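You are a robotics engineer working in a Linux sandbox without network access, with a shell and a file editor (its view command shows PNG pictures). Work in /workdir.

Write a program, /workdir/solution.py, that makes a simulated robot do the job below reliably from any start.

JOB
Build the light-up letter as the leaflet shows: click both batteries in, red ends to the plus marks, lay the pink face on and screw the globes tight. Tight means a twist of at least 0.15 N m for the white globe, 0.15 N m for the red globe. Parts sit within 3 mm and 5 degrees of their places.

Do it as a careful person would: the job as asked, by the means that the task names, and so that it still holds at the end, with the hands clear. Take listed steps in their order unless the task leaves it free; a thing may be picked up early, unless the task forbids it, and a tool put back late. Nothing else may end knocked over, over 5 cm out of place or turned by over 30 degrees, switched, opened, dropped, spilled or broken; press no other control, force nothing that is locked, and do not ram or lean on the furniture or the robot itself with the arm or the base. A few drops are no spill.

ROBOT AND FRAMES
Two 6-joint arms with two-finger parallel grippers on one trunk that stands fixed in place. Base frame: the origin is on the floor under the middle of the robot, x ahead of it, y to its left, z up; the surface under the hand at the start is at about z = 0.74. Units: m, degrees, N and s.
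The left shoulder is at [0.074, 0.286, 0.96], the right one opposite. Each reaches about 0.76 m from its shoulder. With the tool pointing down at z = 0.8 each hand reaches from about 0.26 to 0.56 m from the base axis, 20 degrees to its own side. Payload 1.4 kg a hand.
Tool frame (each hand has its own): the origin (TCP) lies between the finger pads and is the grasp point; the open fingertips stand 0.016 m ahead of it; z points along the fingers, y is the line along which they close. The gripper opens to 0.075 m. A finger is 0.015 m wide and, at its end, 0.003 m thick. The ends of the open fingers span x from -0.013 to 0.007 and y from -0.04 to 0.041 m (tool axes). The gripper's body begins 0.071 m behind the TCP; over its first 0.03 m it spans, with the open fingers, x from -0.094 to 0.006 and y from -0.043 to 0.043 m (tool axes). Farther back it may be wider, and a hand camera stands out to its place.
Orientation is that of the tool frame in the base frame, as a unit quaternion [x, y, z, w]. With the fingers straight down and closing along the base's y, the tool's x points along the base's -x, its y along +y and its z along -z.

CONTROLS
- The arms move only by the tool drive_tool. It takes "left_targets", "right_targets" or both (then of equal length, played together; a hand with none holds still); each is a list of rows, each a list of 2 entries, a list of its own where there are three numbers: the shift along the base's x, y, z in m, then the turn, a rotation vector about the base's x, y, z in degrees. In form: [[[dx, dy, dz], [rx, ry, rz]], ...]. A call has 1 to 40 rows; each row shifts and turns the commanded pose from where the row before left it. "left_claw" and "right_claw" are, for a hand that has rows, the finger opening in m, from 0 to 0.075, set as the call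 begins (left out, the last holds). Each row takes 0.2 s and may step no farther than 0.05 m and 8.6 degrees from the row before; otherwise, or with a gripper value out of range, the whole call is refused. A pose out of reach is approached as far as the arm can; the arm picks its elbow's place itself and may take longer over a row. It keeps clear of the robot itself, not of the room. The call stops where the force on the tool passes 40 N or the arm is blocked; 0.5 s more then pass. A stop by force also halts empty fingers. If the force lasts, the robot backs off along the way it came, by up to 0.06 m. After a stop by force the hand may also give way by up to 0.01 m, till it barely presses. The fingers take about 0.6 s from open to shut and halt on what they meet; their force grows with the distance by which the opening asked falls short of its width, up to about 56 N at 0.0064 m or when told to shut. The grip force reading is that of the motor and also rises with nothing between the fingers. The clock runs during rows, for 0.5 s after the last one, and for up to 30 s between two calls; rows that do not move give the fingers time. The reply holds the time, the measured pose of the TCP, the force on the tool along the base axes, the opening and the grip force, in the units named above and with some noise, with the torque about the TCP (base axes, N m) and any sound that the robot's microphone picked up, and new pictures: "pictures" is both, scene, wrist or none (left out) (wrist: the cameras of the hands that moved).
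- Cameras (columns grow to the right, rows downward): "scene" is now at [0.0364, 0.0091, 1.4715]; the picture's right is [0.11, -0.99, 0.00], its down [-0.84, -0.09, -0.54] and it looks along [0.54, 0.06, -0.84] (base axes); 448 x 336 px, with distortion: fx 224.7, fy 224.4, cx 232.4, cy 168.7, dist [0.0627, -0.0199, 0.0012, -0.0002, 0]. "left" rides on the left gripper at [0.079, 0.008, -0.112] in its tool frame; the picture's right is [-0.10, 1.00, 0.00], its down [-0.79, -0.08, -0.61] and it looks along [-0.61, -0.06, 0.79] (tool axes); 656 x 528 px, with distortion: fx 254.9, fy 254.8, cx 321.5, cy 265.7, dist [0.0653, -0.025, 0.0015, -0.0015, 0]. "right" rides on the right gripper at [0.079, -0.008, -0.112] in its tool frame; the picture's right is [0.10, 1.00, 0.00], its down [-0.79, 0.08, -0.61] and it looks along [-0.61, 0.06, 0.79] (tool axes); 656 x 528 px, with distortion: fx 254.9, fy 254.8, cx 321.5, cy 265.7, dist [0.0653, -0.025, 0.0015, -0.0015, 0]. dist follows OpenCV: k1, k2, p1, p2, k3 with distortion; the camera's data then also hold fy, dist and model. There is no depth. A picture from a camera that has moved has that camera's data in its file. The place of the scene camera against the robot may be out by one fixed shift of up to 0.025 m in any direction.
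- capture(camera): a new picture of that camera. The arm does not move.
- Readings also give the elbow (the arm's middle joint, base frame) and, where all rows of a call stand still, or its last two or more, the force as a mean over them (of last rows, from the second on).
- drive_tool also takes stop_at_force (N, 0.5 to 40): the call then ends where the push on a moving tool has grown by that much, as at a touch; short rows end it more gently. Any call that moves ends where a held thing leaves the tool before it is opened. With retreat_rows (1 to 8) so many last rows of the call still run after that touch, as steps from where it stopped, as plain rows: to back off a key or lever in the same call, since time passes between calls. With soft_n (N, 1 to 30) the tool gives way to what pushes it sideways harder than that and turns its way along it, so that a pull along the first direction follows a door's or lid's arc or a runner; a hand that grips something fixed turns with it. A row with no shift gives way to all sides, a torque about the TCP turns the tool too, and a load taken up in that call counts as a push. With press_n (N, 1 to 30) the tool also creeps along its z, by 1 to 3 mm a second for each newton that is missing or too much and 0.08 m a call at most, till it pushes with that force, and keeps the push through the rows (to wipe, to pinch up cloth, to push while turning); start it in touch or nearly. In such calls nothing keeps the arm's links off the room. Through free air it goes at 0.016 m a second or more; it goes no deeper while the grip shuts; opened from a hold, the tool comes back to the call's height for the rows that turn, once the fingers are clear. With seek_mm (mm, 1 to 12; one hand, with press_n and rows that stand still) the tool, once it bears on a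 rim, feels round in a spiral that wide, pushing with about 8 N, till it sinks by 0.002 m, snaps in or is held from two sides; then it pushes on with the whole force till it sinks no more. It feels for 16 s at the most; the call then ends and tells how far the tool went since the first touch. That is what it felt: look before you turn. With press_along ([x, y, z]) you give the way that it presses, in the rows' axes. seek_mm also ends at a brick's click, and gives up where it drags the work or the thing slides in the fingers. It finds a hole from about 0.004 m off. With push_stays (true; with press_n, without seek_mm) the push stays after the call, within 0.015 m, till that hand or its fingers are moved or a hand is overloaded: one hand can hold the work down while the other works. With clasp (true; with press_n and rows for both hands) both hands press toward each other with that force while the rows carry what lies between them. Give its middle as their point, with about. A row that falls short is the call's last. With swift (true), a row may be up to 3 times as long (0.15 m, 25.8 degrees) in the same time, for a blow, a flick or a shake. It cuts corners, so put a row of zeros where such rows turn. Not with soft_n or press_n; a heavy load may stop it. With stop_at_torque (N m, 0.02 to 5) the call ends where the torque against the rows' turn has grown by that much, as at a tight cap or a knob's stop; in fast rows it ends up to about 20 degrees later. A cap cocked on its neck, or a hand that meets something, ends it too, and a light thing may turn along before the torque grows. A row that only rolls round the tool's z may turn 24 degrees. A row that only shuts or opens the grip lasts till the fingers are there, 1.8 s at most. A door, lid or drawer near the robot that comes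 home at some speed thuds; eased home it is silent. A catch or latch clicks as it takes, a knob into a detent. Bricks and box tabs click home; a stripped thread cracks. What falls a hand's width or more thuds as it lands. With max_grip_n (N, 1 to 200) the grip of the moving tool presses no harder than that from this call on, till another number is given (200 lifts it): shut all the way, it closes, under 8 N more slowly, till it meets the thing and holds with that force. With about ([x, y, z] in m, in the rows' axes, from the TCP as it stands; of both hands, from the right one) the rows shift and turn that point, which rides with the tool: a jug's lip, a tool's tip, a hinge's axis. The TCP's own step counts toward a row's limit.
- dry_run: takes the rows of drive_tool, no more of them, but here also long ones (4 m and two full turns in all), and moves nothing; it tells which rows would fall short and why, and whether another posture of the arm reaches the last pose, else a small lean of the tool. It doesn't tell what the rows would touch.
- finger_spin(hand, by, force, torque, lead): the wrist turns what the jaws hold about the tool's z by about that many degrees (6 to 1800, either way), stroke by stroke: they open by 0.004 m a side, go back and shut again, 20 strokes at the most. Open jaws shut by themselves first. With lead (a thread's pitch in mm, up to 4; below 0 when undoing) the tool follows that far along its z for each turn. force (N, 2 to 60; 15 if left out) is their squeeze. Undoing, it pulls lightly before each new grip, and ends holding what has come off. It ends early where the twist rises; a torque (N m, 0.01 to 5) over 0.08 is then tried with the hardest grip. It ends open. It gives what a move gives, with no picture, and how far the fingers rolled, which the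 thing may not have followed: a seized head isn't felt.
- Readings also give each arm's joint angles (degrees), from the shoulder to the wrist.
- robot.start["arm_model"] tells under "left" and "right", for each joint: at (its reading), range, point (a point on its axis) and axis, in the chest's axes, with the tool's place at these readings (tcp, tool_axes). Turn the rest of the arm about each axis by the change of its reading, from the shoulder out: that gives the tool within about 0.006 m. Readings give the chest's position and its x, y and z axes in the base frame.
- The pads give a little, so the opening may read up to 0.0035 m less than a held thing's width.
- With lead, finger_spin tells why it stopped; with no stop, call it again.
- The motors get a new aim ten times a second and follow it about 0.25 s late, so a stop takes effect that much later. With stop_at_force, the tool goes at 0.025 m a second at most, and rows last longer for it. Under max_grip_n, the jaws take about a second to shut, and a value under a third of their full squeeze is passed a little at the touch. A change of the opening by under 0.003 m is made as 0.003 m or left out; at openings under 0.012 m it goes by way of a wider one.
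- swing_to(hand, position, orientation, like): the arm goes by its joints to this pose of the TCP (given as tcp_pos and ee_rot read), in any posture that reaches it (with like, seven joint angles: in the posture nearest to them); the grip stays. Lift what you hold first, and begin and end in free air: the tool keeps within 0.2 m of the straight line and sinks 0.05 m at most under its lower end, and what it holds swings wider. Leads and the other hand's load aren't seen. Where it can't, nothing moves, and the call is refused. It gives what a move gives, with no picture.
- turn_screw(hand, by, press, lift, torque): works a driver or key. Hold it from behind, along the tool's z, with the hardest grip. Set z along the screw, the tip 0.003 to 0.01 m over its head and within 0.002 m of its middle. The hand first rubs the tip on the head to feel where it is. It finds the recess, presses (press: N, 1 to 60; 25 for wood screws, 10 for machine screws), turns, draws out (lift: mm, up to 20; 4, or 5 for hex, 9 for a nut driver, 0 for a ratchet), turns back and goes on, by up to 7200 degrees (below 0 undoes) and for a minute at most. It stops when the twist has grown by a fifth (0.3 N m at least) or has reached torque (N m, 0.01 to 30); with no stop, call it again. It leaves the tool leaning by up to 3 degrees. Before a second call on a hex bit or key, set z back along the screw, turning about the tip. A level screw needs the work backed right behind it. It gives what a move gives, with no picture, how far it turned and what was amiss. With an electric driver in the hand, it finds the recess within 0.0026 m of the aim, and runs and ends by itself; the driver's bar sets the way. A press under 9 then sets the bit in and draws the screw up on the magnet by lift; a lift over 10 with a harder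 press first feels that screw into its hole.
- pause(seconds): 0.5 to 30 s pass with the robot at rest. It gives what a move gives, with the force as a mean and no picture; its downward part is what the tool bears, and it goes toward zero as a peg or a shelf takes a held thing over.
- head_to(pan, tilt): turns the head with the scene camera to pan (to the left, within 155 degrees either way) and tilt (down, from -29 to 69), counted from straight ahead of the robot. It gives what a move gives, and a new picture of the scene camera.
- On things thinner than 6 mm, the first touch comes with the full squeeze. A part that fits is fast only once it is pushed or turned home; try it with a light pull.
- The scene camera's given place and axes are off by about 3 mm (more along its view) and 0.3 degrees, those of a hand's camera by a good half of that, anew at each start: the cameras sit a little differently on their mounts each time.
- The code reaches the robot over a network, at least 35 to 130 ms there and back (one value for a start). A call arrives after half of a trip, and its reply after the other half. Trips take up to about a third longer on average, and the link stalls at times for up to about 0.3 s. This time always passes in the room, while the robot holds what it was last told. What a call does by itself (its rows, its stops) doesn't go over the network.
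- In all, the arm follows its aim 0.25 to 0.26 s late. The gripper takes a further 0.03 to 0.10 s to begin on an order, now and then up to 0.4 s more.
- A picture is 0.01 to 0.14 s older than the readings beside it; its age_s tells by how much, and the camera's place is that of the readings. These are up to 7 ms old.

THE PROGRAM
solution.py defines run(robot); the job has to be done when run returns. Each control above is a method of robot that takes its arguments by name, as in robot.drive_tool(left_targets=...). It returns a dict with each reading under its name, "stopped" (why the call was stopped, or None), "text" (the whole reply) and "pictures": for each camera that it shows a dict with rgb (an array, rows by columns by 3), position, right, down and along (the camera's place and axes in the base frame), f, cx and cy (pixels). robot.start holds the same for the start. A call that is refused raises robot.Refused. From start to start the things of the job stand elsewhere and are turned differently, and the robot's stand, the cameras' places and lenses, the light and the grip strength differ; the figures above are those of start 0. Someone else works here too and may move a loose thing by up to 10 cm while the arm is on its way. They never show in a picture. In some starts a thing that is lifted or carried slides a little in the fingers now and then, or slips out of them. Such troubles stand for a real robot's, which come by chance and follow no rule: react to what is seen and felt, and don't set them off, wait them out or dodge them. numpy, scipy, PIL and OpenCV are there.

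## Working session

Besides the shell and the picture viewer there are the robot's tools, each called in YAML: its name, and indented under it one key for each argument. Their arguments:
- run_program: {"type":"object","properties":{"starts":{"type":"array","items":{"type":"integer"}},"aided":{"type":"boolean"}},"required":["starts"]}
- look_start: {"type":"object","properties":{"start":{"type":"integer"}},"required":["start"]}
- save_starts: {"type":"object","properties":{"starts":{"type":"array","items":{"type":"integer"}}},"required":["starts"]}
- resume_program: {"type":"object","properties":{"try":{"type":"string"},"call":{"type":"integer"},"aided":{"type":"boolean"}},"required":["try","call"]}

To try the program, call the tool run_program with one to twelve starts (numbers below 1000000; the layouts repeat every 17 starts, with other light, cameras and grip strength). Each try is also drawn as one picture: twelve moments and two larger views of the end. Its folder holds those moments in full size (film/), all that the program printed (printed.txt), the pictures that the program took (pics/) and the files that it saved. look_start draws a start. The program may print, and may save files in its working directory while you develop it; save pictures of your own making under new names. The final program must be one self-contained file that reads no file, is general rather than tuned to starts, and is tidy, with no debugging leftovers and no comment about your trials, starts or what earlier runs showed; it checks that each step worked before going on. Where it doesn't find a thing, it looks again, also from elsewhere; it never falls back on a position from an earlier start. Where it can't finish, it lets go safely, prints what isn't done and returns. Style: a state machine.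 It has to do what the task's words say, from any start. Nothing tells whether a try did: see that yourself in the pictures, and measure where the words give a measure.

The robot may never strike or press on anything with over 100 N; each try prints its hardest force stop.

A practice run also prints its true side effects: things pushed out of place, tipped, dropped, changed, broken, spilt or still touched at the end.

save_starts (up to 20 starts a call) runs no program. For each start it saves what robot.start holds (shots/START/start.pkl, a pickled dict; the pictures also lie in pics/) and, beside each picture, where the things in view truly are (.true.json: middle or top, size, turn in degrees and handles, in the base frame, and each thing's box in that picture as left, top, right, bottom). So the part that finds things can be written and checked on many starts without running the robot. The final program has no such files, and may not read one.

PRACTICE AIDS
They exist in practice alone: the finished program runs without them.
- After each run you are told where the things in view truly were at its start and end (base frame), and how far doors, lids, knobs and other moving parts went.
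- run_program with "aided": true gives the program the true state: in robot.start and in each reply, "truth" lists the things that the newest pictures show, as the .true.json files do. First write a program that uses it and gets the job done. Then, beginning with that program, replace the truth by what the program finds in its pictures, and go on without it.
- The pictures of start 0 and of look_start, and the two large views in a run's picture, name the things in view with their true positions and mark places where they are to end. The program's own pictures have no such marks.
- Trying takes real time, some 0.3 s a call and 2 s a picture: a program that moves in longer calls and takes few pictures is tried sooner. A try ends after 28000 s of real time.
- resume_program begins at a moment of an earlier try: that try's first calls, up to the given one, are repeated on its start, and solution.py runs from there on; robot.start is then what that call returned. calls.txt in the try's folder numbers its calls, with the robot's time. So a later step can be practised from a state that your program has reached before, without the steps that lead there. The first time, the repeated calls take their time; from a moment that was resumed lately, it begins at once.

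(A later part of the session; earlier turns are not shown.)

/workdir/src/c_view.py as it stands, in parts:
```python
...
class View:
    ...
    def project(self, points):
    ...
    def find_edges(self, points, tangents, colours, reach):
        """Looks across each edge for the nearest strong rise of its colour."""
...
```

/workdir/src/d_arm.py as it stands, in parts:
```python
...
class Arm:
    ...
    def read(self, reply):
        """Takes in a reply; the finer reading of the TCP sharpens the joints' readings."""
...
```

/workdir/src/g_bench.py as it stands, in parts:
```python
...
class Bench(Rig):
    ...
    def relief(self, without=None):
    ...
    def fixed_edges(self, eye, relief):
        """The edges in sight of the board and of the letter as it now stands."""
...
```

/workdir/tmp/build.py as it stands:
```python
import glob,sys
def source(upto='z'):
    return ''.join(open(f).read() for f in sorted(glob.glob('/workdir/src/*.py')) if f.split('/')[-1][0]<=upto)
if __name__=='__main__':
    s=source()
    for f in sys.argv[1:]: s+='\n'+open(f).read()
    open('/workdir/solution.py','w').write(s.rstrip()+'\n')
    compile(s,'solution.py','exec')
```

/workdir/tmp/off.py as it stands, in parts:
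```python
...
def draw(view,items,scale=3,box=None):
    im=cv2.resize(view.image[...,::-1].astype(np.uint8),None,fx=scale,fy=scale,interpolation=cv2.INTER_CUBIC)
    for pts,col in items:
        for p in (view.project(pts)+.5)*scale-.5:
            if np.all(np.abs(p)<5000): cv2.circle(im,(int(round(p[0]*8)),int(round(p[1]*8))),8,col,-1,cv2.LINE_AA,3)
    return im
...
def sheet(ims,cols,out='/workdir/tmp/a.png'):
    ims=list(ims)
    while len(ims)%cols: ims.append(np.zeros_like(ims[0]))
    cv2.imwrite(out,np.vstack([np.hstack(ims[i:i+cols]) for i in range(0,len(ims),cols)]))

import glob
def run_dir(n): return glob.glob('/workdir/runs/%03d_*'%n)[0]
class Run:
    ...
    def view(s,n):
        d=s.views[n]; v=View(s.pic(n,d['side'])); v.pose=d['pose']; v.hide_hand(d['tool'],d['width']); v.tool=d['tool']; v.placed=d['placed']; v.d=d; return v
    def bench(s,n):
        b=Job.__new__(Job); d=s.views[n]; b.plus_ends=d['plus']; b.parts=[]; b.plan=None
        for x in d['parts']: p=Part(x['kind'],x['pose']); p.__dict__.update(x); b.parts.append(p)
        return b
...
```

```bash
cd /workdir && grep -n "== pick 3[0-9]" runs/030_start5/trace.txt; awk '/== approach 34/,/== recover 77/' runs/030_start5/trace.txt | cut -c1-200
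```

```text
49:== pick 37 t=68.2 
== approach 34 t=63.8 cell1 right lean 10 b -0 cost 1.2
   look 37 in 280 0.95 [0.1 0.6 0.3] [0.1 -0.1 0.2]
     fit cell  73 0.96 by [0.1 0.4 0.5] [0.0 -0.2 0.9] at [-32.5 -220.1 11.1] [0.0 0.7 0.6] true [-32.5 -219.0 11.0] yaw 0.0 tilt 0
     fit white  10 0.28 by [-0.8 1.3 0.0] [0.0 0.0 0.0] at [-117.8 -247.7 21.0]  true [67.5 -234.0 21.0] yaw -90.0 tilt 0
== pick 37 t=68.2 
    settle 38 (1) err [-0.1 0.3 -0.6] [-0.0 0.0 0.2]  F [ 0.   0.6 -0.4] Mz 0.01 w 33.9 g 0
   look 39 in 176 0.93 [0.4 -0.2 0.2] [-0.1 -0.0 -0.2]
     fit cell  86 0.96 by [0.6 0.5 -0.7] [-0.0 -0.6 -0.6] at [-31.9 -219.7 10.3] [0.0 0.1 0.0] true [-32.5 -219.0 11.0] yaw 0.0 tilt 0
    stroke 40 (1) err [0.0 0.4 0.6] [0.3 0.0 -0.1]  F [-0.6 -0.1  0.5] Mz 0.02 w 33.9 g 0
    work_fingers 41 (1) tcp [-34.2 -220.0 22.9] b 0  F [ 1.16 -0.12  0.26] Mz -0.01 w 13.0 g 55
    stroke 42 (1) err [-0.2 0.6 -0.0] [-0.0 0.0 0.1] load [-32.1 -219.3 30.3] F [-0.5 -0.5 -1. ] Mz 0.04 w 13.0 g 55
== carry 42 t=76.5 
   look 45 in 222 0.99 [0.6 -0.3 -0.6] [-0.1 -0.1 0.0]
     fit cell held 47 1.00 by [1.0 0.2 -0.3] [0.0 -0.4 -0.0] at [46.3 -52.5 82.8] [0.6 -10.4 0.1] true [45.5 -52.0 84.0] yaw 0.0 tilt 11
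    settle 46 (1) err [-0.0 0.5 0.4] [-0.0 0.1 0.0] load [43.0 -51.5 39.1] F [ 1.4  0.6 -0.8] Mz 0.01 w 13.0 g 55
   look 47 in 164 0.99 [0.3 -0.0 -0.3] [-0.0 -0.0 0.0]
     fit cell held 41 0.95 by [0.6 0.1 -0.4] [0.0 -0.5 -0.1] at [43.8 -51.5 38.4] [-0.0 -10.3 0.0] true [41.5 -51.0 40.0] yaw 0.0 tilt 10
== click_in 47 t=84.5 
   [call 48 t=88.0] None ['heard: snap']
    press 48 (1) err [1.3 -1.3 -5.9] [-0.8 -0.9 -0.2] load [41.0 -53.5 11.0] F [-1.8 -0.5  8.5] Mz -0.01 w 13.0 g 55
    work_fingers 50 (1) tcp [37.5 -52.1 26.1] b -0 load [41.3 -52.1 12.6] F [ 1.62  0.87 -0.23] Mz 0.01 w 24.1 g 0
    stroke 51 (1) err [-0.3 -0.1 -2.1] [0.0 -0.0 0.0]  F [ 0.7  0.8 -1. ] Mz -0.01 w 24.1 g 0
== push_home 51 t=91.6 
   look 52 in 175 1.00 [0.2 0.1 -0.4] [-0.0 -0.0 0.0]
     fit cell  58 0.92 by [0.3 0.3 -0.4] [-0.0 -2.9 0.0] at [41.5 -52.1 12.1] [-0.6 -3.8 -0.1] true [39.5 -52.0 15.0] yaw 0.0 tilt 3
    work_fingers 53 (1) tcp [37.7 -51.7 54.2] b -0  F [-1.41 -1.07 -0.64] Mz 0.02 w 0.0 g 42
    settle 56 (3) err [-0.1 -0.4 -0.4] [0.0 0.2 -0.1]  F [ 1.1 -0.3  0.3] Mz 0.04 w 0.0 g 42
    press 57 (1) err [2.3 -0.2 0.9] [-0.3 -0.3 0.2]  F [ 1.8  0.  14.4] Mz -0.01 w 0.0 g 42
    stroke 59 (1) err [-0.1 -0.4 -2.0] [-0.1 0.1 -0.0]  F [ 1.2  0.2 -2. ] Mz 0.04 w 0.0 g 42
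    work_fingers 60 (1) tcp [52.3 -52.6 59.0] b -0  F [-1.56 -1.28 -0.67] Mz -0.06 w 33.9 g 0
   look 61 in 175 0.98 [0.5 0.1 -0.1] [0.1 -0.1 -0.0]
     fit cell  63 0.93 by [0.8 0.1 -0.9] [-0.0 0.2 0.0] at [42.3 -52.0 11.2] [-0.6 -3.6 -0.1] true [39.5 -52.0 15.0] yaw 0.0 tilt 2
    work_fingers 62 (1) tcp [53.1 -52.5 58.6] b -0  F [ 2.39  1.66 -0.39] Mz 0.02 w 0.0 g 42
    settle 63 (1) err [0.3 0.2 -0.3] [-0.0 -0.0 0.2]  F [-0.3  0.7 -0.5] Mz 0.0 w 0.0 g 43
    press 64 (1) err [2.4 -0.6 2.0] [-0.0 -0.6 0.1]  F [ 2.9  2.1 15.2] Mz 0.02 w 0.0 g 42
    stroke 66 (1) err [-0.9 0.0 -2.1] [-0.2 0.2 0.1]  F [-2.3 -1.2 -1. ] Mz 0.05 w 0.0 g 42
    work_fingers 67 (1) tcp [51.8 -52.6 57.0] b -0  F [-0.06 -0.54 -0.59] Mz 0.0 w 33.9 g 0
   look 68 in 178 0.99 [0.0 0.2 -0.2] [0.0 -0.0 0.0]
     fit cell  59 0.89 by [0.2 0.1 -0.4] [0.0 -2.2 -0.3] at [42.5 -51.8 10.8] [-0.6 -5.8 -0.4] true [39.5 -52.0 15.0] yaw 0.0 tilt 2
    work_fingers 69 (1) tcp [51.9 -52.4 57.4] b -0  F [ 0.86  0.57 -0.93] Mz -0.01 w 0.0 g 43
    settle 72 (3) err [0.5 -0.1 0.6] [-0.1 -0.1 -0.1]  F [-0.1 -0.5 -0.4] Mz 0.02 w 0.0 g 42
    press 73 (1) err [1.8 -1.6 1.6] [-0.3 -0.4 -0.1]  F [ 2.8  1.4 14.9] Mz -0.01 w 0.0 g 42
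    stroke 75 (1) err [-0.5 -0.6 -2.8] [-0.2 0.2 -0.0]  F [ 2.   0.7 -0.6] Mz -0.02 w 0.0 g 42
    work_fingers 76 (1) tcp [55.4 -53.1 58.3] b -0  F [ 0.34  0.19 -0.66] Mz 0.0 w 33.9 g 0
   look 77 in 165 0.96 [0.1 0.3 0.0] [0.1 -0.0 0.0]
     fit cell  65 0.96 by [0.7 -0.0 -0.8] [-0.0 3.4 0.3] at [43.2 -51.9 10.0] [-0.6 -2.4 -0.1] true [39.5 -52.0 15.0] yaw 0.0 tilt 2
!!  Setback('the battery did not click in')
== recover 77 t=135.3 
```

```bash
cd /workdir && awk '/== carry 2[0-9]/,/== approach 81/' runs/030_start7/trace.txt | grep -v "fit white" | cut -c1-200
```

```text
== carry 23 t=50.0 
   look 26 in 151 0.99 [-0.1 -1.6 1.1] [-0.1 -0.3 -0.3]
     fit cell held 42 0.98 by [0.4 0.0 -0.7] [0.0 -0.4 -0.0] at [124.0 -54.8 86.1] [-0.2 -10.6 -0.2] true [124.5 -55.0 87.0] yaw 0.0 tilt 11
    settle 29 (3) err [-2.7 0.7 -1.4] [0.1 0.3 -0.3] load [120.3 -51.3 37.3] F [-1.1  0.1 -0.5] Mz -0.01 w 12.9 g 59
   look 30 in 150 0.99 [0.9 1.6 0.9] [0.0 -0.1 0.1]
     fit cell held 29 0.97 by [-0.7 0.1 0.4] [0.0 0.5 -0.1] at [120.7 -49.5 39.0] [0.1 -9.4 -0.2] true [121.5 -50.0 39.0] yaw 0.0 tilt 10
    settle 32 (2) err [-0.6 0.6 -1.2] [-0.0 0.2 -0.0] load [122.4 -51.4 37.6] F [-1.8  0.1 -0.3] Mz 0.0 w 12.9 g 59
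   look 33 in 149 0.94 [0.0 -0.7 0.2] [-0.0 -0.1 -0.1]
     fit cell held 23 1.00 by [0.6 0.0 -0.2] [0.0 0.4 -0.0] at [123.0 -52.3 37.9] [-0.1 -9.4 -0.0] true [123.5 -53.0 38.0] yaw 0.0 tilt 11
== click_in 33 t=69.0 
   [call 34 t=72.5] None ['heard: snap']
    press 34 (1) err [-1.7 1.4 -5.6] [0.7 0.7 -0.3] load [117.6 -50.4 11.1] F [-7.6  3.1 10. ] Mz 0.04 w 12.9 g 59
    work_fingers 36 (1) tcp [114.9 -51.7 25.4] b -0 load [119.0 -51.5 13.6] F [ 1.09 -0.34 -0.24] Mz -0.02 w 24.0 g 0
    stroke 37 (1) err [0.0 0.3 -2.1] [-0.0 -0.0 0.0]  F [ 0.8 -0.7 -1.2] Mz -0.01 w 24.0 g 0
== push_home 37 t=76.9 
   look 38 in 145 0.97 [0.6 -0.3 1.0] [-0.1 -0.2 0.0]
     fit cell  52 0.91 by [1.4 -1.5 1.1] [-0.0 -4.8 0.4] at [120.6 -52.0 13.9] [0.7 -4.5 0.1] true [120.5 -51.0 15.0] yaw 0.0 tilt 1
    work_fingers 39 (1) tcp [116.8 -52.1 54.0] b -0  F [-2.23  0.72 -0.58] Mz -0.02 w 0.0 g 45
    settle 40 (1) err [-0.3 -0.3 -0.2] [0.0 -0.2 0.0]  F [ 8.6 -3.7 -0.6] Mz 0.04 w 0.0 g 45
    press 41 (1) err [0.2 0.8 -1.8] [0.0 -0.1 0.0]  F [ 3.4 -1.9 12.8] Mz -0.01 w 0.0 g 45
    stroke 43 (1) err [-0.3 0.8 -2.9] [0.1 0.1 0.1]  F [ 4.7 -2.2 -2.8] Mz 0.04 w 0.0 g 45
    work_fingers 44 (1) tcp [130.0 -50.5 54.0] b -0  F [-2.09  1.05  0.11] Mz 0.01 w 34.0 g 0
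   look 45 in 133 0.94 [0.3 -0.9 1.0] [-0.1 -0.2 -0.1]
     fit cell  55 0.89 by [0.2 0.0 -0.6] [-0.0 1.0 0.3] at [120.8 -52.0 13.4] [0.6 -3.5 0.4] true [120.5 -51.0 15.0] yaw 0.0 tilt 0
== choose 45 t=89.2 
== approach 45 t=89.2 cell1 left lean 10 b 1 cost 1.5
   look 48 in 282 0.92 [0.5 1.1 -0.2] [0.2 -0.0 0.1]
     fit cell  74 0.97 by [-0.2 -1.0 0.6] [-0.0 -0.6 -0.8] at [-33.0 -166.1 11.4] [0.0 0.4 -0.2] true [-32.5 -165.0 11.0] yaw 0.0 tilt 0
== pick 48 t=93.3 
    settle 50 (2) err [1.0 -0.0 0.8] [-0.2 -0.2 -0.3]  F [-0.2  1.2  0.6] Mz 0.01 w 34.0 g 0
   look 51 in 194 0.90 [-0.3 -0.2 -0.7] [0.1 0.0 -0.1]
     fit cell  86 0.96 by [0.6 0.4 -0.8] [0.0 -0.1 0.3] at [-32.4 -165.7 10.6] [0.0 0.3 0.1] true [-32.5 -165.0 11.0] yaw 0.0 tilt 0
    stroke 52 (1) err [-0.4 -0.2 -1.0] [0.0 -0.1 -0.2]  F [-0.7  1.7  0.5] Mz 0.02 w 34.0 g 0
    work_fingers 53 (1) tcp [-34.8 -165.9 21.7] b 0  F [ 0.02 -0.09  0.42] Mz 0.0 w 13.1 g 59
    stroke 54 (1) err [0.3 -1.0 -2.0] [0.0 0.0 -0.2] load [-32.1 -166.9 28.6] F [-0.6  0.  -1.6] Mz 0.0 w 13.1 g 59
== carry 54 t=104.2 
   look 57 in 216 0.98 [-0.2 -0.7 -0.2] [-0.0 0.0 -0.2]
     fit cell held 44 1.00 by [0.9 0.0 -1.7] [0.0 -0.6 -0.1] at [42.0 -55.6 78.2] [0.1 -10.0 0.1] true [41.5 -55.0 79.0] yaw 0.0 tilt 10
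    settle 58 (1) err [-0.8 -0.5 0.0] [0.0 -0.1 0.1] load [42.2 -52.5 38.9] F [-0.7  0.1 -0.2] Mz 0.01 w 12.9 g 59
   look 59 in 166 0.97 [0.7 0.8 0.0] [0.0 -0.1 0.1]
     fit cell held 38 0.90 by [0.3 -0.0 -0.1] [0.0 -0.0 -0.0] at [43.6 -51.1 39.0] [0.1 -10.2 0.2] true [42.5 -51.0 40.0] yaw 0.0 tilt 10
== click_in 59 t=111.7 
   [call 60 t=115.2] None ['heard: snap']
    press 60 (1) err [0.2 0.9 -5.0] [0.5 -0.4 0.2] load [39.8 -51.0 11.9] F [ 1.5 -0.6 10.4] Mz 0.03 w 12.9 g 59
    work_fingers 62 (1) tcp [37.4 -51.2 26.2] b 0 load [40.7 -51.1 13.1] F [-1.33  0.68 -0.17] Mz -0.01 w 24.0 g 0
    stroke 63 (1) err [1.2 -0.8 -2.7] [-0.0 -0.0 -0.0]  F [ 0.3  0.6 -0.4] Mz -0.03 w 24.0 g 0
== push_home 63 t=118.9 
   look 64 in 171 0.98 [-0.0 -0.6 -0.1] [-0.0 -0.0 -0.0]
     fit cell  58 0.91 by [0.2 -0.9 -0.4] [0.0 -3.9 0.4] at [40.9 -52.1 12.8] [0.4 -4.5 0.6] true [39.5 -52.0 15.0] yaw 0.0 tilt 1
    work_fingers 65 (1) tcp [38.3 -52.2 54.8] b 0  F [ 0.48 -0.06 -0.53] Mz 0.0 w 0.0 g 45
    settle 68 (3) err [-0.4 -0.2 -0.8] [-0.1 0.1 0.1]  F [-0.6 -0.4 -1. ] Mz 0.0 w 0.0 g 45
    press 69 (1) err [1.4 0.3 0.4] [0.1 0.0 -0.1]  F [ 1.4 -0.6 14.4] Mz -0.01 w 0.0 g 45
    stroke 71 (1) err [1.4 -0.1 -1.2] [0.0 0.0 0.0]  F [-0.2  0.  -0.9] Mz -0.01 w 0.0 g 46
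    work_fingers 72 (1) tcp [55.1 -52.8 59.3] b 0  F [ 4.63 -2.05 -0.7 ] Mz -0.01 w 34.0 g 0
   look 73 in 181 0.97 [0.6 0.1 -0.1] [0.0 -0.1 0.2]
     fit cell  63 0.95 by [0.1 -0.1 -0.4] [-0.0 0.4 0.0] at [41.0 -52.2 12.5] [0.4 -4.0 0.6] true [39.5 -52.0 15.0] yaw 0.0 tilt 1
    work_fingers 74 (1) tcp [55.5 -52.4 60.9] b 0  F [-1.96  0.75 -0.34] Mz -0.04 w 0.0 g 45
    settle 76 (2) err [-0.7 0.1 -0.6] [0.0 -0.0 -0.0]  F [-1.  -0.1 -0.8] Mz -0.01 w 0.0 g 46
    press 77 (1) err [1.3 -0.3 1.2] [0.1 0.1 -0.1]  F [ 1.8 -1.7 15.2] Mz -0.05 w 0.0 g 45
    stroke 79 (1) err [-0.2 -0.8 -1.9] [0.1 0.3 0.0]  F [ 1.6 -0.7 -0.8] Mz -0.01 w 0.0 g 45
    work_fingers 80 (1) tcp [54.6 -52.9 59.9] b 0  F [ 3.57 -1.65 -0.65] Mz 0.05 w 34.0 g 0
   look 81 in 178 0.97 [0.2 -0.8 0.0] [-0.0 -0.1 0.0]
     fit cell  63 0.95 by [0.3 0.1 -0.2] [0.0 0.5 -0.1] at [41.4 -52.1 12.2] [0.4 -3.6 0.5] true [39.5 -52.0 15.0] yaw 0.0 tilt 1
== choose 81 t=149.2 
== approach 81 t=149.2 face0 left lean 10 b 0 cost 0.8
== carry 201 t=378.2 
   look 204 in 110 0.81 [1.2 -0.7 -0.4] [-0.2 -0.2 -0.0]
     fit red held 26 0.79 by [-0.0 -0.6 -1.8] [0.0 0.0 0.0] at [-47.8 -3.0 120.6]  true [-46.5 1.0 119.0] yaw -42.0 tilt 0
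    settle 207 (3) err [0.3 -1.2 1.1] [-0.0 0.1 -0.2] load [-51.7 -1.2 78.6] F [ 2.6  4.3 -0.2] Mz -0.01 w 32.1 g 59
   look 208 in 60 0.44 [0.1 1.1 -0.4] [0.1 -0.0 0.1]
     fit red held 27 0.82 by [0.1 0.2 -0.1] [0.0 0.0 0.0] at [-51.8 -1.1 78.1]  true [-50.5 3.0 76.0] yaw -41.0 tilt 1
    settle 209 (1) err [0.6 -0.5 -0.7] [-0.2 0.0 0.1] load [-51.4 -0.5 76.8] F [ 1.1  1.9 -0.3] Mz 0.02 w 32.1 g 59
   look 210 in 60 0.44 [0.2 0.7 -0.4] [0.1 -0.0 0.0]
     fit red held 25 0.76 by [0.0 0.1 -0.1] [0.0 0.0 0.0] at [-51.4 -0.4 76.5]  true [-50.5 3.0 74.0] yaw -41.0 tilt 1
    settle 213 (3) err [-0.6 0.4 3.0] [0.2 -0.1 0.1] load [-52.6 0.4 80.5] F [ 7.   7.5 -0.7] Mz 0.08 w 32.1 g 59
   look 214 in 64 0.47 [0.4 0.7 -0.4] [0.1 -0.0 0.0]
     fit red held 27 0.82 by [0.0 0.2 -0.0] [0.0 0.0 0.0] at [-52.1 -0.6 79.1]  true [-50.5 2.0 77.0] yaw -41.0 tilt 1
== start_thread 214 t=404.0 
    press 215 (1) err [1.4 1.2 7.3] [0.4 -0.2 -0.1] load [-50.5 1.2 69.8] F [-0.7 -0.3  5.5] Mz 0.02 w 32.1 g 59
!!  Setback('the globe did not meet the thread')
== recover 215 t=406.1 
== carry 216 t=408.1 
   look 218 in 92 0.71 [0.2 0.1 -0.4] [-0.1 -0.0 0.1]
     fit red held 30 0.91 by [0.0 0.2 -0.1] [0.0 0.0 0.0] at [-51.3 -0.9 115.7]  true [-50.5 2.0 114.0] yaw -41.0 tilt 1
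    settle 221 (3) err [0.4 0.5 2.5] [0.1 -0.0 0.0] load [-51.6 0.5 80.0] F [-0.8 -0.9 -0.3] Mz -0.03 w 32.1 g 59
   look 222 in 78 0.58 [0.4 0.6 -0.5] [0.1 0.0 0.1]
     fit red held 26 0.79 by [0.0 0.1 -0.1] [0.0 0.0 0.0] at [-51.6 0.6 80.0]  true [-50.5 4.0 78.0] yaw -41.0 tilt 1
    settle 225 (3) err [0.1 0.8 2.3] [0.0 -0.1 -0.1] load [-51.8 0.8 79.8] F [1.6 1.  0.5] Mz -0.01 w 32.1 g 59
   look 226 in 65 0.49 [0.5 0.6 -0.5] [0.0 -0.0 0.0]
     fit red held 25 0.76 by [0.0 0.0 -0.1] [0.0 0.0 0.0] at [-51.9 0.7 79.6]  true [-50.5 3.0 78.0] yaw -41.0 tilt 1
    settle 228 (2) err [0.2 -0.4 -0.2] [-0.1 0.1 0.0] load [-51.8 -0.4 77.3] F [-2.3 -1.8 -0.1] Mz 0.01 w 32.1 g 58
   look 229 in 71 0.53 [0.4 0.8 -0.4] [0.1 -0.0 0.1]
     fit red held 27 0.82 by [-0.0 0.1 -0.0] [0.0 0.0 0.0] at [-51.8 -0.3 77.2]  true [-50.5 3.0 76.0] yaw -41.0 tilt 1
== start_thread 229 t=432.3 
    press 230 (1) err [1.3 1.6 6.6] [0.5 -0.3 -0.0] load [-50.7 1.6 69.1] F [1.9 2.6 7.2] Mz 0.03 w 32.1 g 59
!!  Setback('the globe did not meet the thread')
== recover 230 t=434.2 
== carry 231 t=436.2 
   look 233 in 93 0.72 [0.1 0.0 -0.6] [-0.1 0.0 0.0]
     fit red held 30 0.91 by [0.0 0.1 0.0] [0.0 0.0 0.0] at [-51.7 -0.2 114.8]  true [-50.5 3.0 113.0] yaw -41.0 tilt 1
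    settle 236 (3) err [1.1 0.5 3.9] [0.1 -0.1 -0.1] load [-50.9 0.6 81.4] F [ 0.4  0.8 -0.7] Mz -0.01 w 32.1 g 59
   look 237 in 83 0.61 [0.5 0.6 -0.6] [0.0 -0.0 0.0]
     fit red held 27 0.82 by [0.0 0.0 -0.1] [0.0 0.0 0.0] at [-50.5 1.3 80.8]  true [-49.5 3.0 80.0] yaw -41.0 tilt 1
    settle 240 (3) err [-0.2 0.2 2.5] [0.2 -0.1 0.1] load [-52.2 0.3 80.0] F [-0.2 -0.5 -0.4] Mz -0.02 w 32.1 g 59
   look 241 in 129 0.95 [0.1 0.5 -0.6] [0.0 0.1 0.1]
     fit red held 26 0.79 by [0.0 0.0 -0.1] [0.0 0.0 0.0] at [-52.4 0.8 79.3]  true [-51.5 2.0 79.0] yaw -41.0 tilt 1
== start_thread 241 t=454.7 
    press 242 (1) err [-0.5 -1.8 -1.2] [-0.2 -0.2 0.3] load [-52.5 -1.8 61.3] F [2.9 4.2 5.5] Mz -0.05 w 32.1 g 59
    press 243 (1) err [-3.3 -0.3 -0.7] [-0.2 0.7 0.6] load [-55.4 -0.3 61.8] F [-3.9 -6.6  2.7] Mz 0.07 w 32.1 g 59
    work_fingers 245 (1) tcp [-57.8 -1.3 68.8] b -4 load [-55.7 -1.6 63.3] F [-1.11 -2.41 -0.18] Mz 0.03 w 46.1 g 0
== recover 245 t=463.3 
    work_fingers 246 (1) tcp [-56.9 0.8 70.7] b -4  F [-0.12 -0.69 -0.16] Mz 0.0 w 58.1 g 0
   look 248 in 77 0.63 [0.6 -0.4 -0.3] [-0.1 0.1 0.0]
== choose 248 t=467.3 
== finish 248 t=467.3 
```

```bash
cd /workdir/tmp && python3 - <<'E'
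s=open('off.py').read()
s=s.replace("def run_dir(n): return glob.glob('/workdir/runs/%03d_*'%n)[0]","def run_dir(n): return glob.glob('/workdir/runs/%03d_*'%n)[0] if type(n) is int else '/workdir/runs/%03d_start%s'%(int(n.split('_')[0]),n.split('_')[1])")
open('off.py','w').write(s)
E
cat > t23.py <<'E'
from off import *
R=Run(sys.argv[1]); ims=[]
for n in map(int,sys.argv[2:]):
    v=R.view(n); b=R.bench(n)
    e=b.fixed_edges(v.eye,b.relief())
    hits,normal,found,seen=v.find_edges(e[:,:3],e[:,3:6],e[:,6:],4)
    d=np.abs(((hits-v.project(e[:,:3]))*normal).sum(1)); ok=found&(d<1)
    ims.append(draw(v,[(e[ok,:3],(0,255,0)),(e[seen&~ok,:3],(255,0,0))],2)[::-1,::-1][300:])
sheet(ims,1)
E
python3 t23.py 30_7 208 241
```

```text
(no output)
```

View /workdir/tmp/a.png

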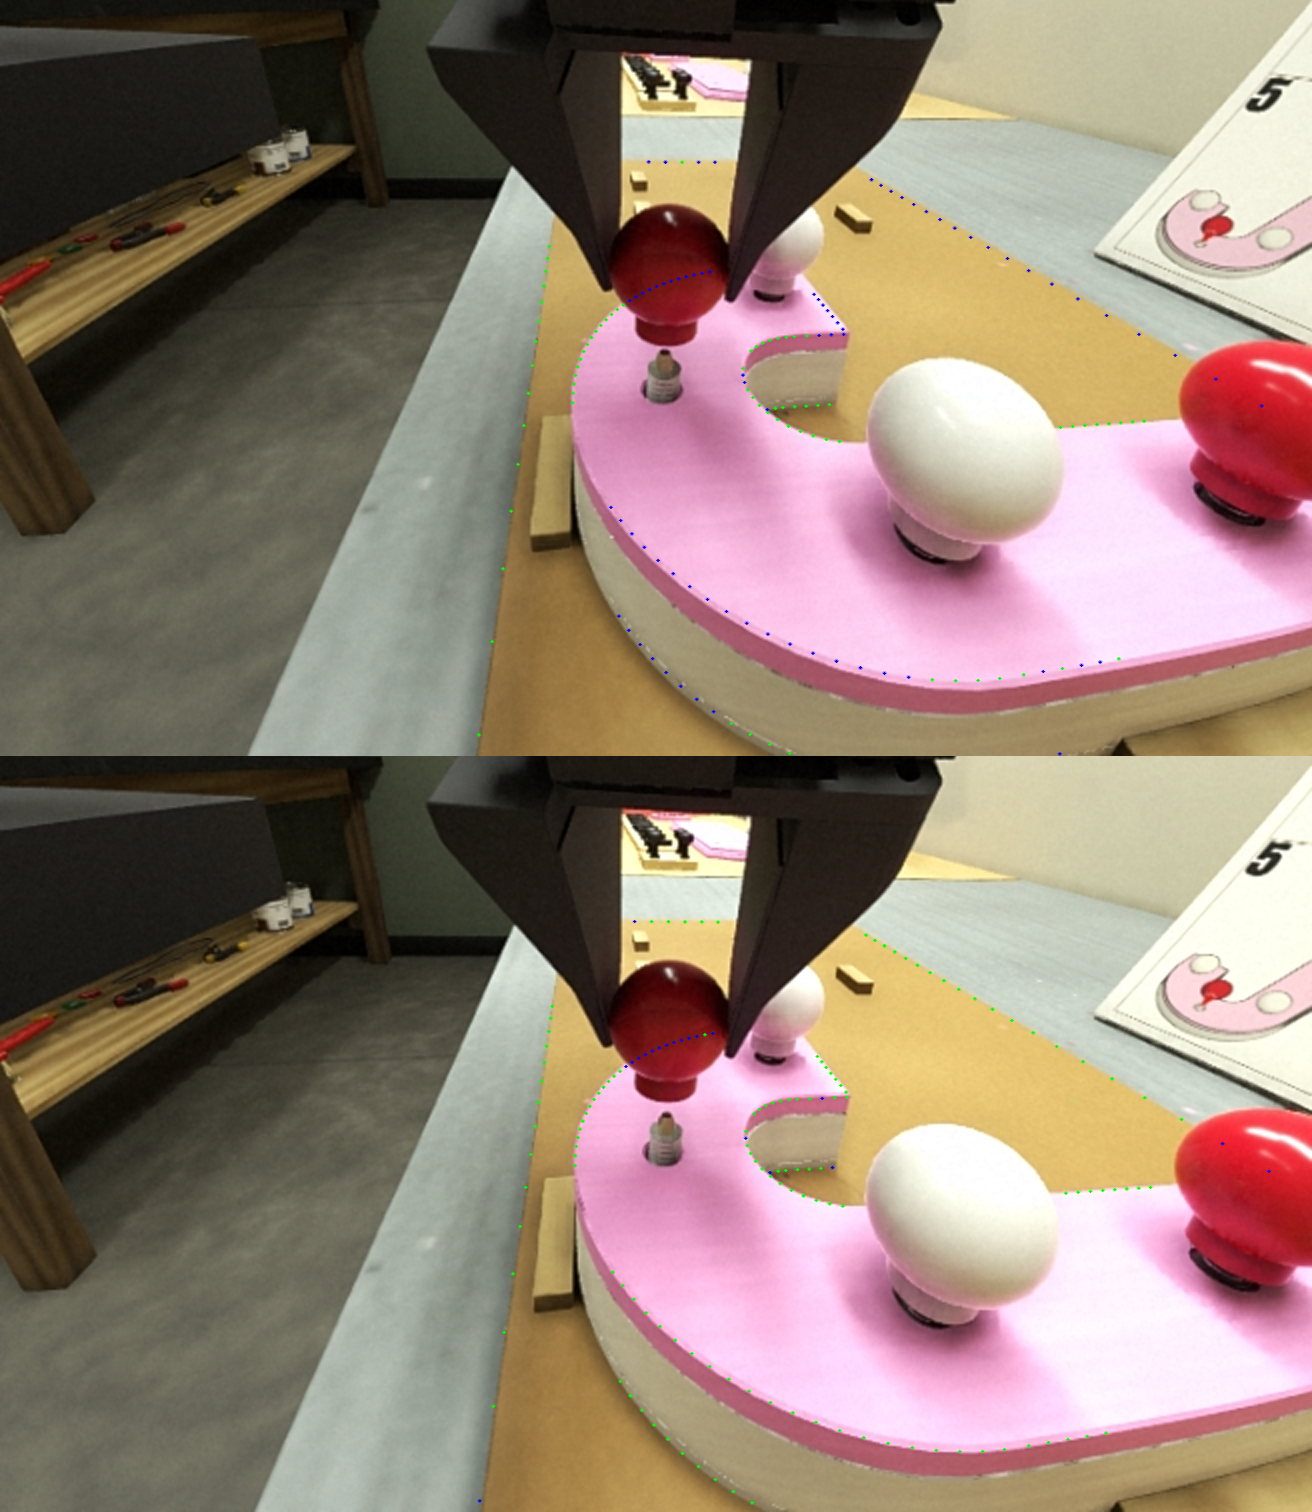

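```bash
cd /workdir; wc -l src/*.py; cat src/a_geometry.py src/b_models.py
```

```text
  123 src/a_geometry.py
  149 src/b_models.py
  114 src/c_view.py
  144 src/d_arm.py
  125 src/e_search.py
  132 src/f_rig.py
  270 src/g_bench.py
  166 src/h_plan.py
  317 src/i_job.py
 1540 total
"""Builds the light-up letter: batteries, face, white globes, red globes.

Everything is planned in the kit frame: its origin lies on the work board under
the middle of the J's bend, x runs along the stem and z points up.  Poses are
4 x 4 matrices, lengths metres and angles radians unless said otherwise.
"""
import cv2
import numpy as np
from scipy.linalg import block_diag
from scipy.ndimage import gaussian_filter1d
from scipy.optimize import linear_sum_assignment
from scipy.spatial.transform import Rotation

# ---------------------------------------------------------------- the kit

BOARD = (-0.0977, 0.2011, 0.3797)          # near edge, far edge, half width
BOARD_THICK = 0.009
OUTER, INNER = 0.0791, 0.0248              # radii of the J's bend
STEM_END, HOOK_END = 0.1821, 0.0220
WALL, RIM = 0.0037, 0.0252
FACE_THICK = 0.008
POSTS = np.array([[0.160, -0.052], [0.080, -0.052], [0.0, -0.052], [-0.052, 0.0], [0.0, 0.052]])
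POST_COLOURS = ("white", "red", "white", "red", "white")    # as on the leaflet
THREAD_RADIUS, THREAD_TOP, POST_TOP = 0.005, 0.043, 0.049
HOLE_RADIUS = 0.00527
HOLDERS = np.array([[0.120, -0.052], [0.040, -0.052]])
BED, PLUS_OFFSET = 0.0073, 0.011
CELL_RADIUS, CELL_CAP = 0.0071, 0.0047                      # the cap is the bare end at its foot
CELL_FOOT, CELL_BAND, CELL_HEAD = -0.025, 0.0074, 0.0238    # blue from foot to band, then red
GLOBE_RADIUS, GLOBE_HEIGHT = 0.01675, 0.021                 # height of its middle over its foot

# Outline of one finger (tool axes, y counted outward from the pad).
FINGER = np.array([[-45.79, 2.13, -29.72], [-17.64, 0.22, 1.28], [-4.95, 0.27, 15.63],
                   [5.57, 0.40, 15.92], [5.96, 2.85, 15.22], [6.17, 7.51, -11.99],
                   [6.01, 23.58, -49.97], [3.87, 25.14, -68.28]]) / 1000
FINGER_TIP = 0.016

UP = np.array([0.0, 0.0, 1.0])
DEG = np.pi / 180


# ---------------------------------------------------------------- geometry

def rot(vector):
    return cv2.Rodrigues(np.array(vector, float))[0]


def rotvec(matrix):
    return cv2.Rodrigues(np.ascontiguousarray(matrix[:3, :3]))[0].ravel()


def unit(vector):
    return vector / np.maximum(np.linalg.norm(vector, axis=-1, keepdims=True), 1e-12)


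def wrap(angle):
    return (angle + np.pi) % (2 * np.pi) - np.pi


def pose_of(place=(0, 0, 0), axes=None):
    pose = np.eye(4)
    pose[:3, 3] = place
    if axes is not None:
        pose[:3, :3] = axes
    return pose


def inverse(pose):
    return pose_of(-pose[:3, :3].T @ pose[:3, 3], pose[:3, :3].T)


def apply(pose, points):
    return np.asarray(points) @ pose[:3, :3].T + pose[:3, 3]


def moved(pose, step):
    """Shifts a pose by step[:3] and turns it about its own origin by step[3:]."""
    return pose_of(pose[:3, 3] + step[:3], rot(step[3:]) @ pose[:3, :3])


def gap(first, second):
    """The step that takes the first pose to the second."""
    return np.r_[second[:3, 3] - first[:3, 3], rotvec(second[:3, :3] @ first[:3, :3].T)]


def raised(pose, height):
    return pose_of(pose[:3, 3] + UP * height, pose[:3, :3])


def spun(pose, middle, angle):
    """Turns a pose about the upright line through a point."""
    turn = rot(UP * angle)
    return pose_of(middle + turn @ (pose[:3, 3] - middle), turn @ pose[:3, :3])


def heading_of(vector):
    return np.arctan2(vector[1], vector[0])


def heading(pose):
    return heading_of(pose[:, 0])


def bearing_of(tool):
    return np.arctan2(-tool[0, 1], tool[1, 1])


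def lean_of(tool):
    return np.arctan2(-tool[2, 0], -tool[2, 2])


def tool_axes(bearing, lean):
    """Fingers down, leaning forward along a bearing, closing level and across it."""
    return rot(UP * bearing) @ rot([0, -lean, 0]) @ np.diag([-1.0, 1.0, -1.0])


def spread(shift, turn, frame=np.eye(4)):
    """Information matrix of a pose known to within these sigmas (mm, degrees) along a frame's axes."""
    sigmas = np.r_[np.broadcast_to(shift, 3) / 1000, np.broadcast_to(turn, 3) * DEG]
    axes = np.kron(np.eye(2), frame[:3, :3])
    return axes @ np.diag(sigmas ** -2.0) @ axes.T


# ---------------------------------------------------------------- edge models
# An edge model is an array of rows: point, tangent, colour.  Seen from the
# camera, the picture's share of that colour rises to the left of the tangent.

BRIGHT, DARK = (0.33, 0.33, 0.33), (-0.33, -0.33, -0.33)
BLUISH, PALE, BROWN = (0, 0, 1), (-0.3, 0, 1), (0.6, 0, -0.8)
PINK, GREENISH = (0, -0.5, 1), (0, 0.6, 0.4)
RED, BLUE = (0.6, -1, 0.2), (-0.7, 0, 0.7)
ANY = (0, 0, 0)                                               # a change of any colour, either way


def line(first, second, count, margin=0.06):
    first, second = np.array(first, float), np.array(second, float)
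    share = np.linspace(margin, 1 - margin, count)[:, None]
    return np.c_[first + (second - first) * share, np.tile(unit(second - first), (count, 1))]


def arc(middle, radius, begin, end, count, axes=((1, 0, 0), (0, 1, 0))):
    angle = (begin + (end - begin) * (np.arange(count) + 0.5) / count) * DEG
    cos, sin = np.cos(angle)[:, None], np.sin(angle)[:, None]
    first, second = np.array(axes, float)
    return np.c_[middle + radius * (cos * first + sin * second),
                 np.sign(end - begin) * (cos * second - sin * first)]


def letter(height, inset=0.0):
    """The outline of the J, counterclockwise."""
    out, inn, stem, hook = OUTER - inset, INNER + inset, STEM_END - inset, HOOK_END - inset
    middle = UP * height
    parts = [line([0, -out, 0], [stem, -out, 0], 45, 0.015), line([stem, -out, 0], [stem, -inn, 0], 12),
             line([stem, -inn, 0], [0, -inn, 0], 45, 0.015), arc(0, inn, -90, -270, 22),
             line([0, inn, 0], [hook, inn, 0], 5), line([hook, inn, 0], [hook, out, 0], 12),
             line([hook, out, 0], [0, out, 0], 5), arc(0, out, 90, 270, 60)]
    return np.vstack(parts) + np.r_[middle, 0, 0, 0]


def tinted(curve, colour, keep=slice(None)):
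    return np.c_[curve, np.tile(colour, (len(curve), 1))][keep]


def facing(curve, eye):
    """How squarely the upright wall under a curve faces the eye."""
    return (np.cross(curve[:, 3:], UP) * unit(eye - curve[:, :3])).sum(1)


def rod_sides(first, second, radius, eye, count):
    """The two lines that bound a cylinder as seen from the eye."""
    along = unit(second - first)
    toward = eye - first - along * ((eye - first) @ along)
    share = radius / max(np.linalg.norm(toward), 1.01 * radius)
    front = unit(toward) * radius * share
    side = np.cross(along, unit(toward)) * radius * np.sqrt(1 - share ** 2)
    return np.vstack([line(first + front + side, second + front + side, count, 0.1),
                      line(second + front - side, first + front - side, count, 0.1)])


def board_edges(eye):
    near, far, half = BOARD
    corners = [[near, -half, 0], [far, -half, 0], [far, half, 0], [near, half, 0]]
    rim = np.vstack([line(corners[k], corners[(k + 1) % 4], (16, 40)[k % 2]) for k in range(4)])
    return tinted(rim, BROWN, facing(rim, eye) < -0.05)


def foot_edges(eye):
    """Where the shell meets the board, except behind the chocks."""
    foot = letter(0)
    x, y = foot[:, 0], foot[:, 1]
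    chock = ((y < -0.07) & (x > 0.026) & (x < 0.146)) | (x < -0.069) | (y > 0.072)
    chock |= ((x > 0.091) & (y > -0.03)) | (x > 0.181)
    return tinted(foot, PALE, (facing(foot, eye) > 0.25) & ~chock)


def plus_outline(middle, arm=0.006, half=0.0018):
    parts = []
    for quarter in range(4):
        turn = rot(UP * quarter * np.pi / 2)
        a, b, c, d = middle + np.array([[half, -half, 0], [arm, -half, 0],
                                        [arm, half, 0], [half, half, 0]]) @ turn.T
        parts += [line(a, b, 2, 0.35), line(b, c, 1, 0.5), line(c, d, 2, 0.35)]
    return np.vstack(parts)


def open_shell_edges(eye, empty_holders):
    rim, lip = letter(RIM), letter(RIM, WALL)
    parts = [tinted(rim, BLUISH, np.abs(facing(rim, eye)) > 0.08),
             tinted(lip, DARK, facing(lip, eye) < -0.2)]
    for (x, y), plus in empty_holders:
        bed = np.vstack([line([x - 0.012, y - 0.0067, BED], [x + 0.012, y - 0.0067, BED], 8),
                         line([x + 0.012, y + 0.0067, BED], [x - 0.012, y + 0.0067, BED], 8)])
        parts.append(tinted(bed, DARK, facing(bed, eye) < 0.05))
        if plus:
            parts.append(tinted(plus_outline([x + plus * PLUS_OFFSET, y, BED]), RED))
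    return np.vstack(parts)


def face_edges(eye, holes=True):
    """The face in its own frame, whose origin is on its underside."""
    top, bottom = letter(FACE_THICK), letter(0)
    front = facing(top, eye)
    parts = [tinted(top, BLUISH, front < 0), tinted(top, GREENISH, front > 0.3)]
    if holes:
        parts.append(tinted(bottom, PINK, front > 0.3))
        parts += [tinted(arc([x, y, FACE_THICK], HOLE_RADIUS, 360, 0, 12), GREENISH) for x, y in POSTS]
    return np.vstack(parts)


def globe_edges(eye, colour):
    """The outline of a globe in a frame at its middle."""
    share = GLOBE_RADIUS / max(np.linalg.norm(eye), 1.01 * GLOBE_RADIUS)
    toward = unit(eye)
    across = unit(np.cross([0.01, 0.02, 1], toward))
    ring = arc(toward * GLOBE_RADIUS * share, GLOBE_RADIUS * np.sqrt(1 - share ** 2), 0, 360, 60,
               (across, np.cross(toward, across)))
    return tinted(ring, colour)


def cell_edges(eye):
    """A battery in a frame at its middle, with x toward its red end."""
    blue_end, band, red_end = (np.array([x, 0, 0]) for x in (CELL_FOOT, CELL_BAND, CELL_HEAD))
    toward = unit(eye * [0, 1, 1])
    axes = (toward, np.cross([1, 0, 0], toward))
    parts = [tinted(rod_sides(blue_end, band, CELL_RADIUS, eye, 14), BLUE),
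             tinted(rod_sides(band, red_end, CELL_RADIUS, eye, 7), RED),
             tinted(arc(band, CELL_RADIUS, -65, 65, 12, axes), (0.7, 0, -0.7))]
    if eye[0] < CELL_HEAD:
        parts.append(tinted(arc(red_end, CELL_RADIUS, 60, -60, 12, axes), RED))
    if eye[0] > CELL_FOOT:
        parts.append(tinted(arc(blue_end, CELL_RADIUS, -60, 60, 12, axes), BLUE))
    elif unit(eye - blue_end)[0] < -0.45:
        parts.append(tinted(arc(blue_end, CELL_CAP, 0, 360, 24, axes), BLUE))
    else:
        parts.append(tinted(arc(blue_end, CELL_CAP, -50, 50, 10, axes), BLUE))
    return np.vstack(parts)


def finger_outline(width, side):
    return FINGER * [1, side, 1] + [0, side * width / 2, 0]


def finger_edges(width):
    parts = []
    for side in (-1, 1):
        corners = finger_outline(width, side)
        for k, count in enumerate((6, 6, 3, 1, 6, 10, 5)):
            ends = corners[k:k + 2][::-side]
            parts.append(line(ends[0], ends[1], count, 0.15 if count > 1 else 0.5))
    return tinted(np.vstack(parts), DARK)
```

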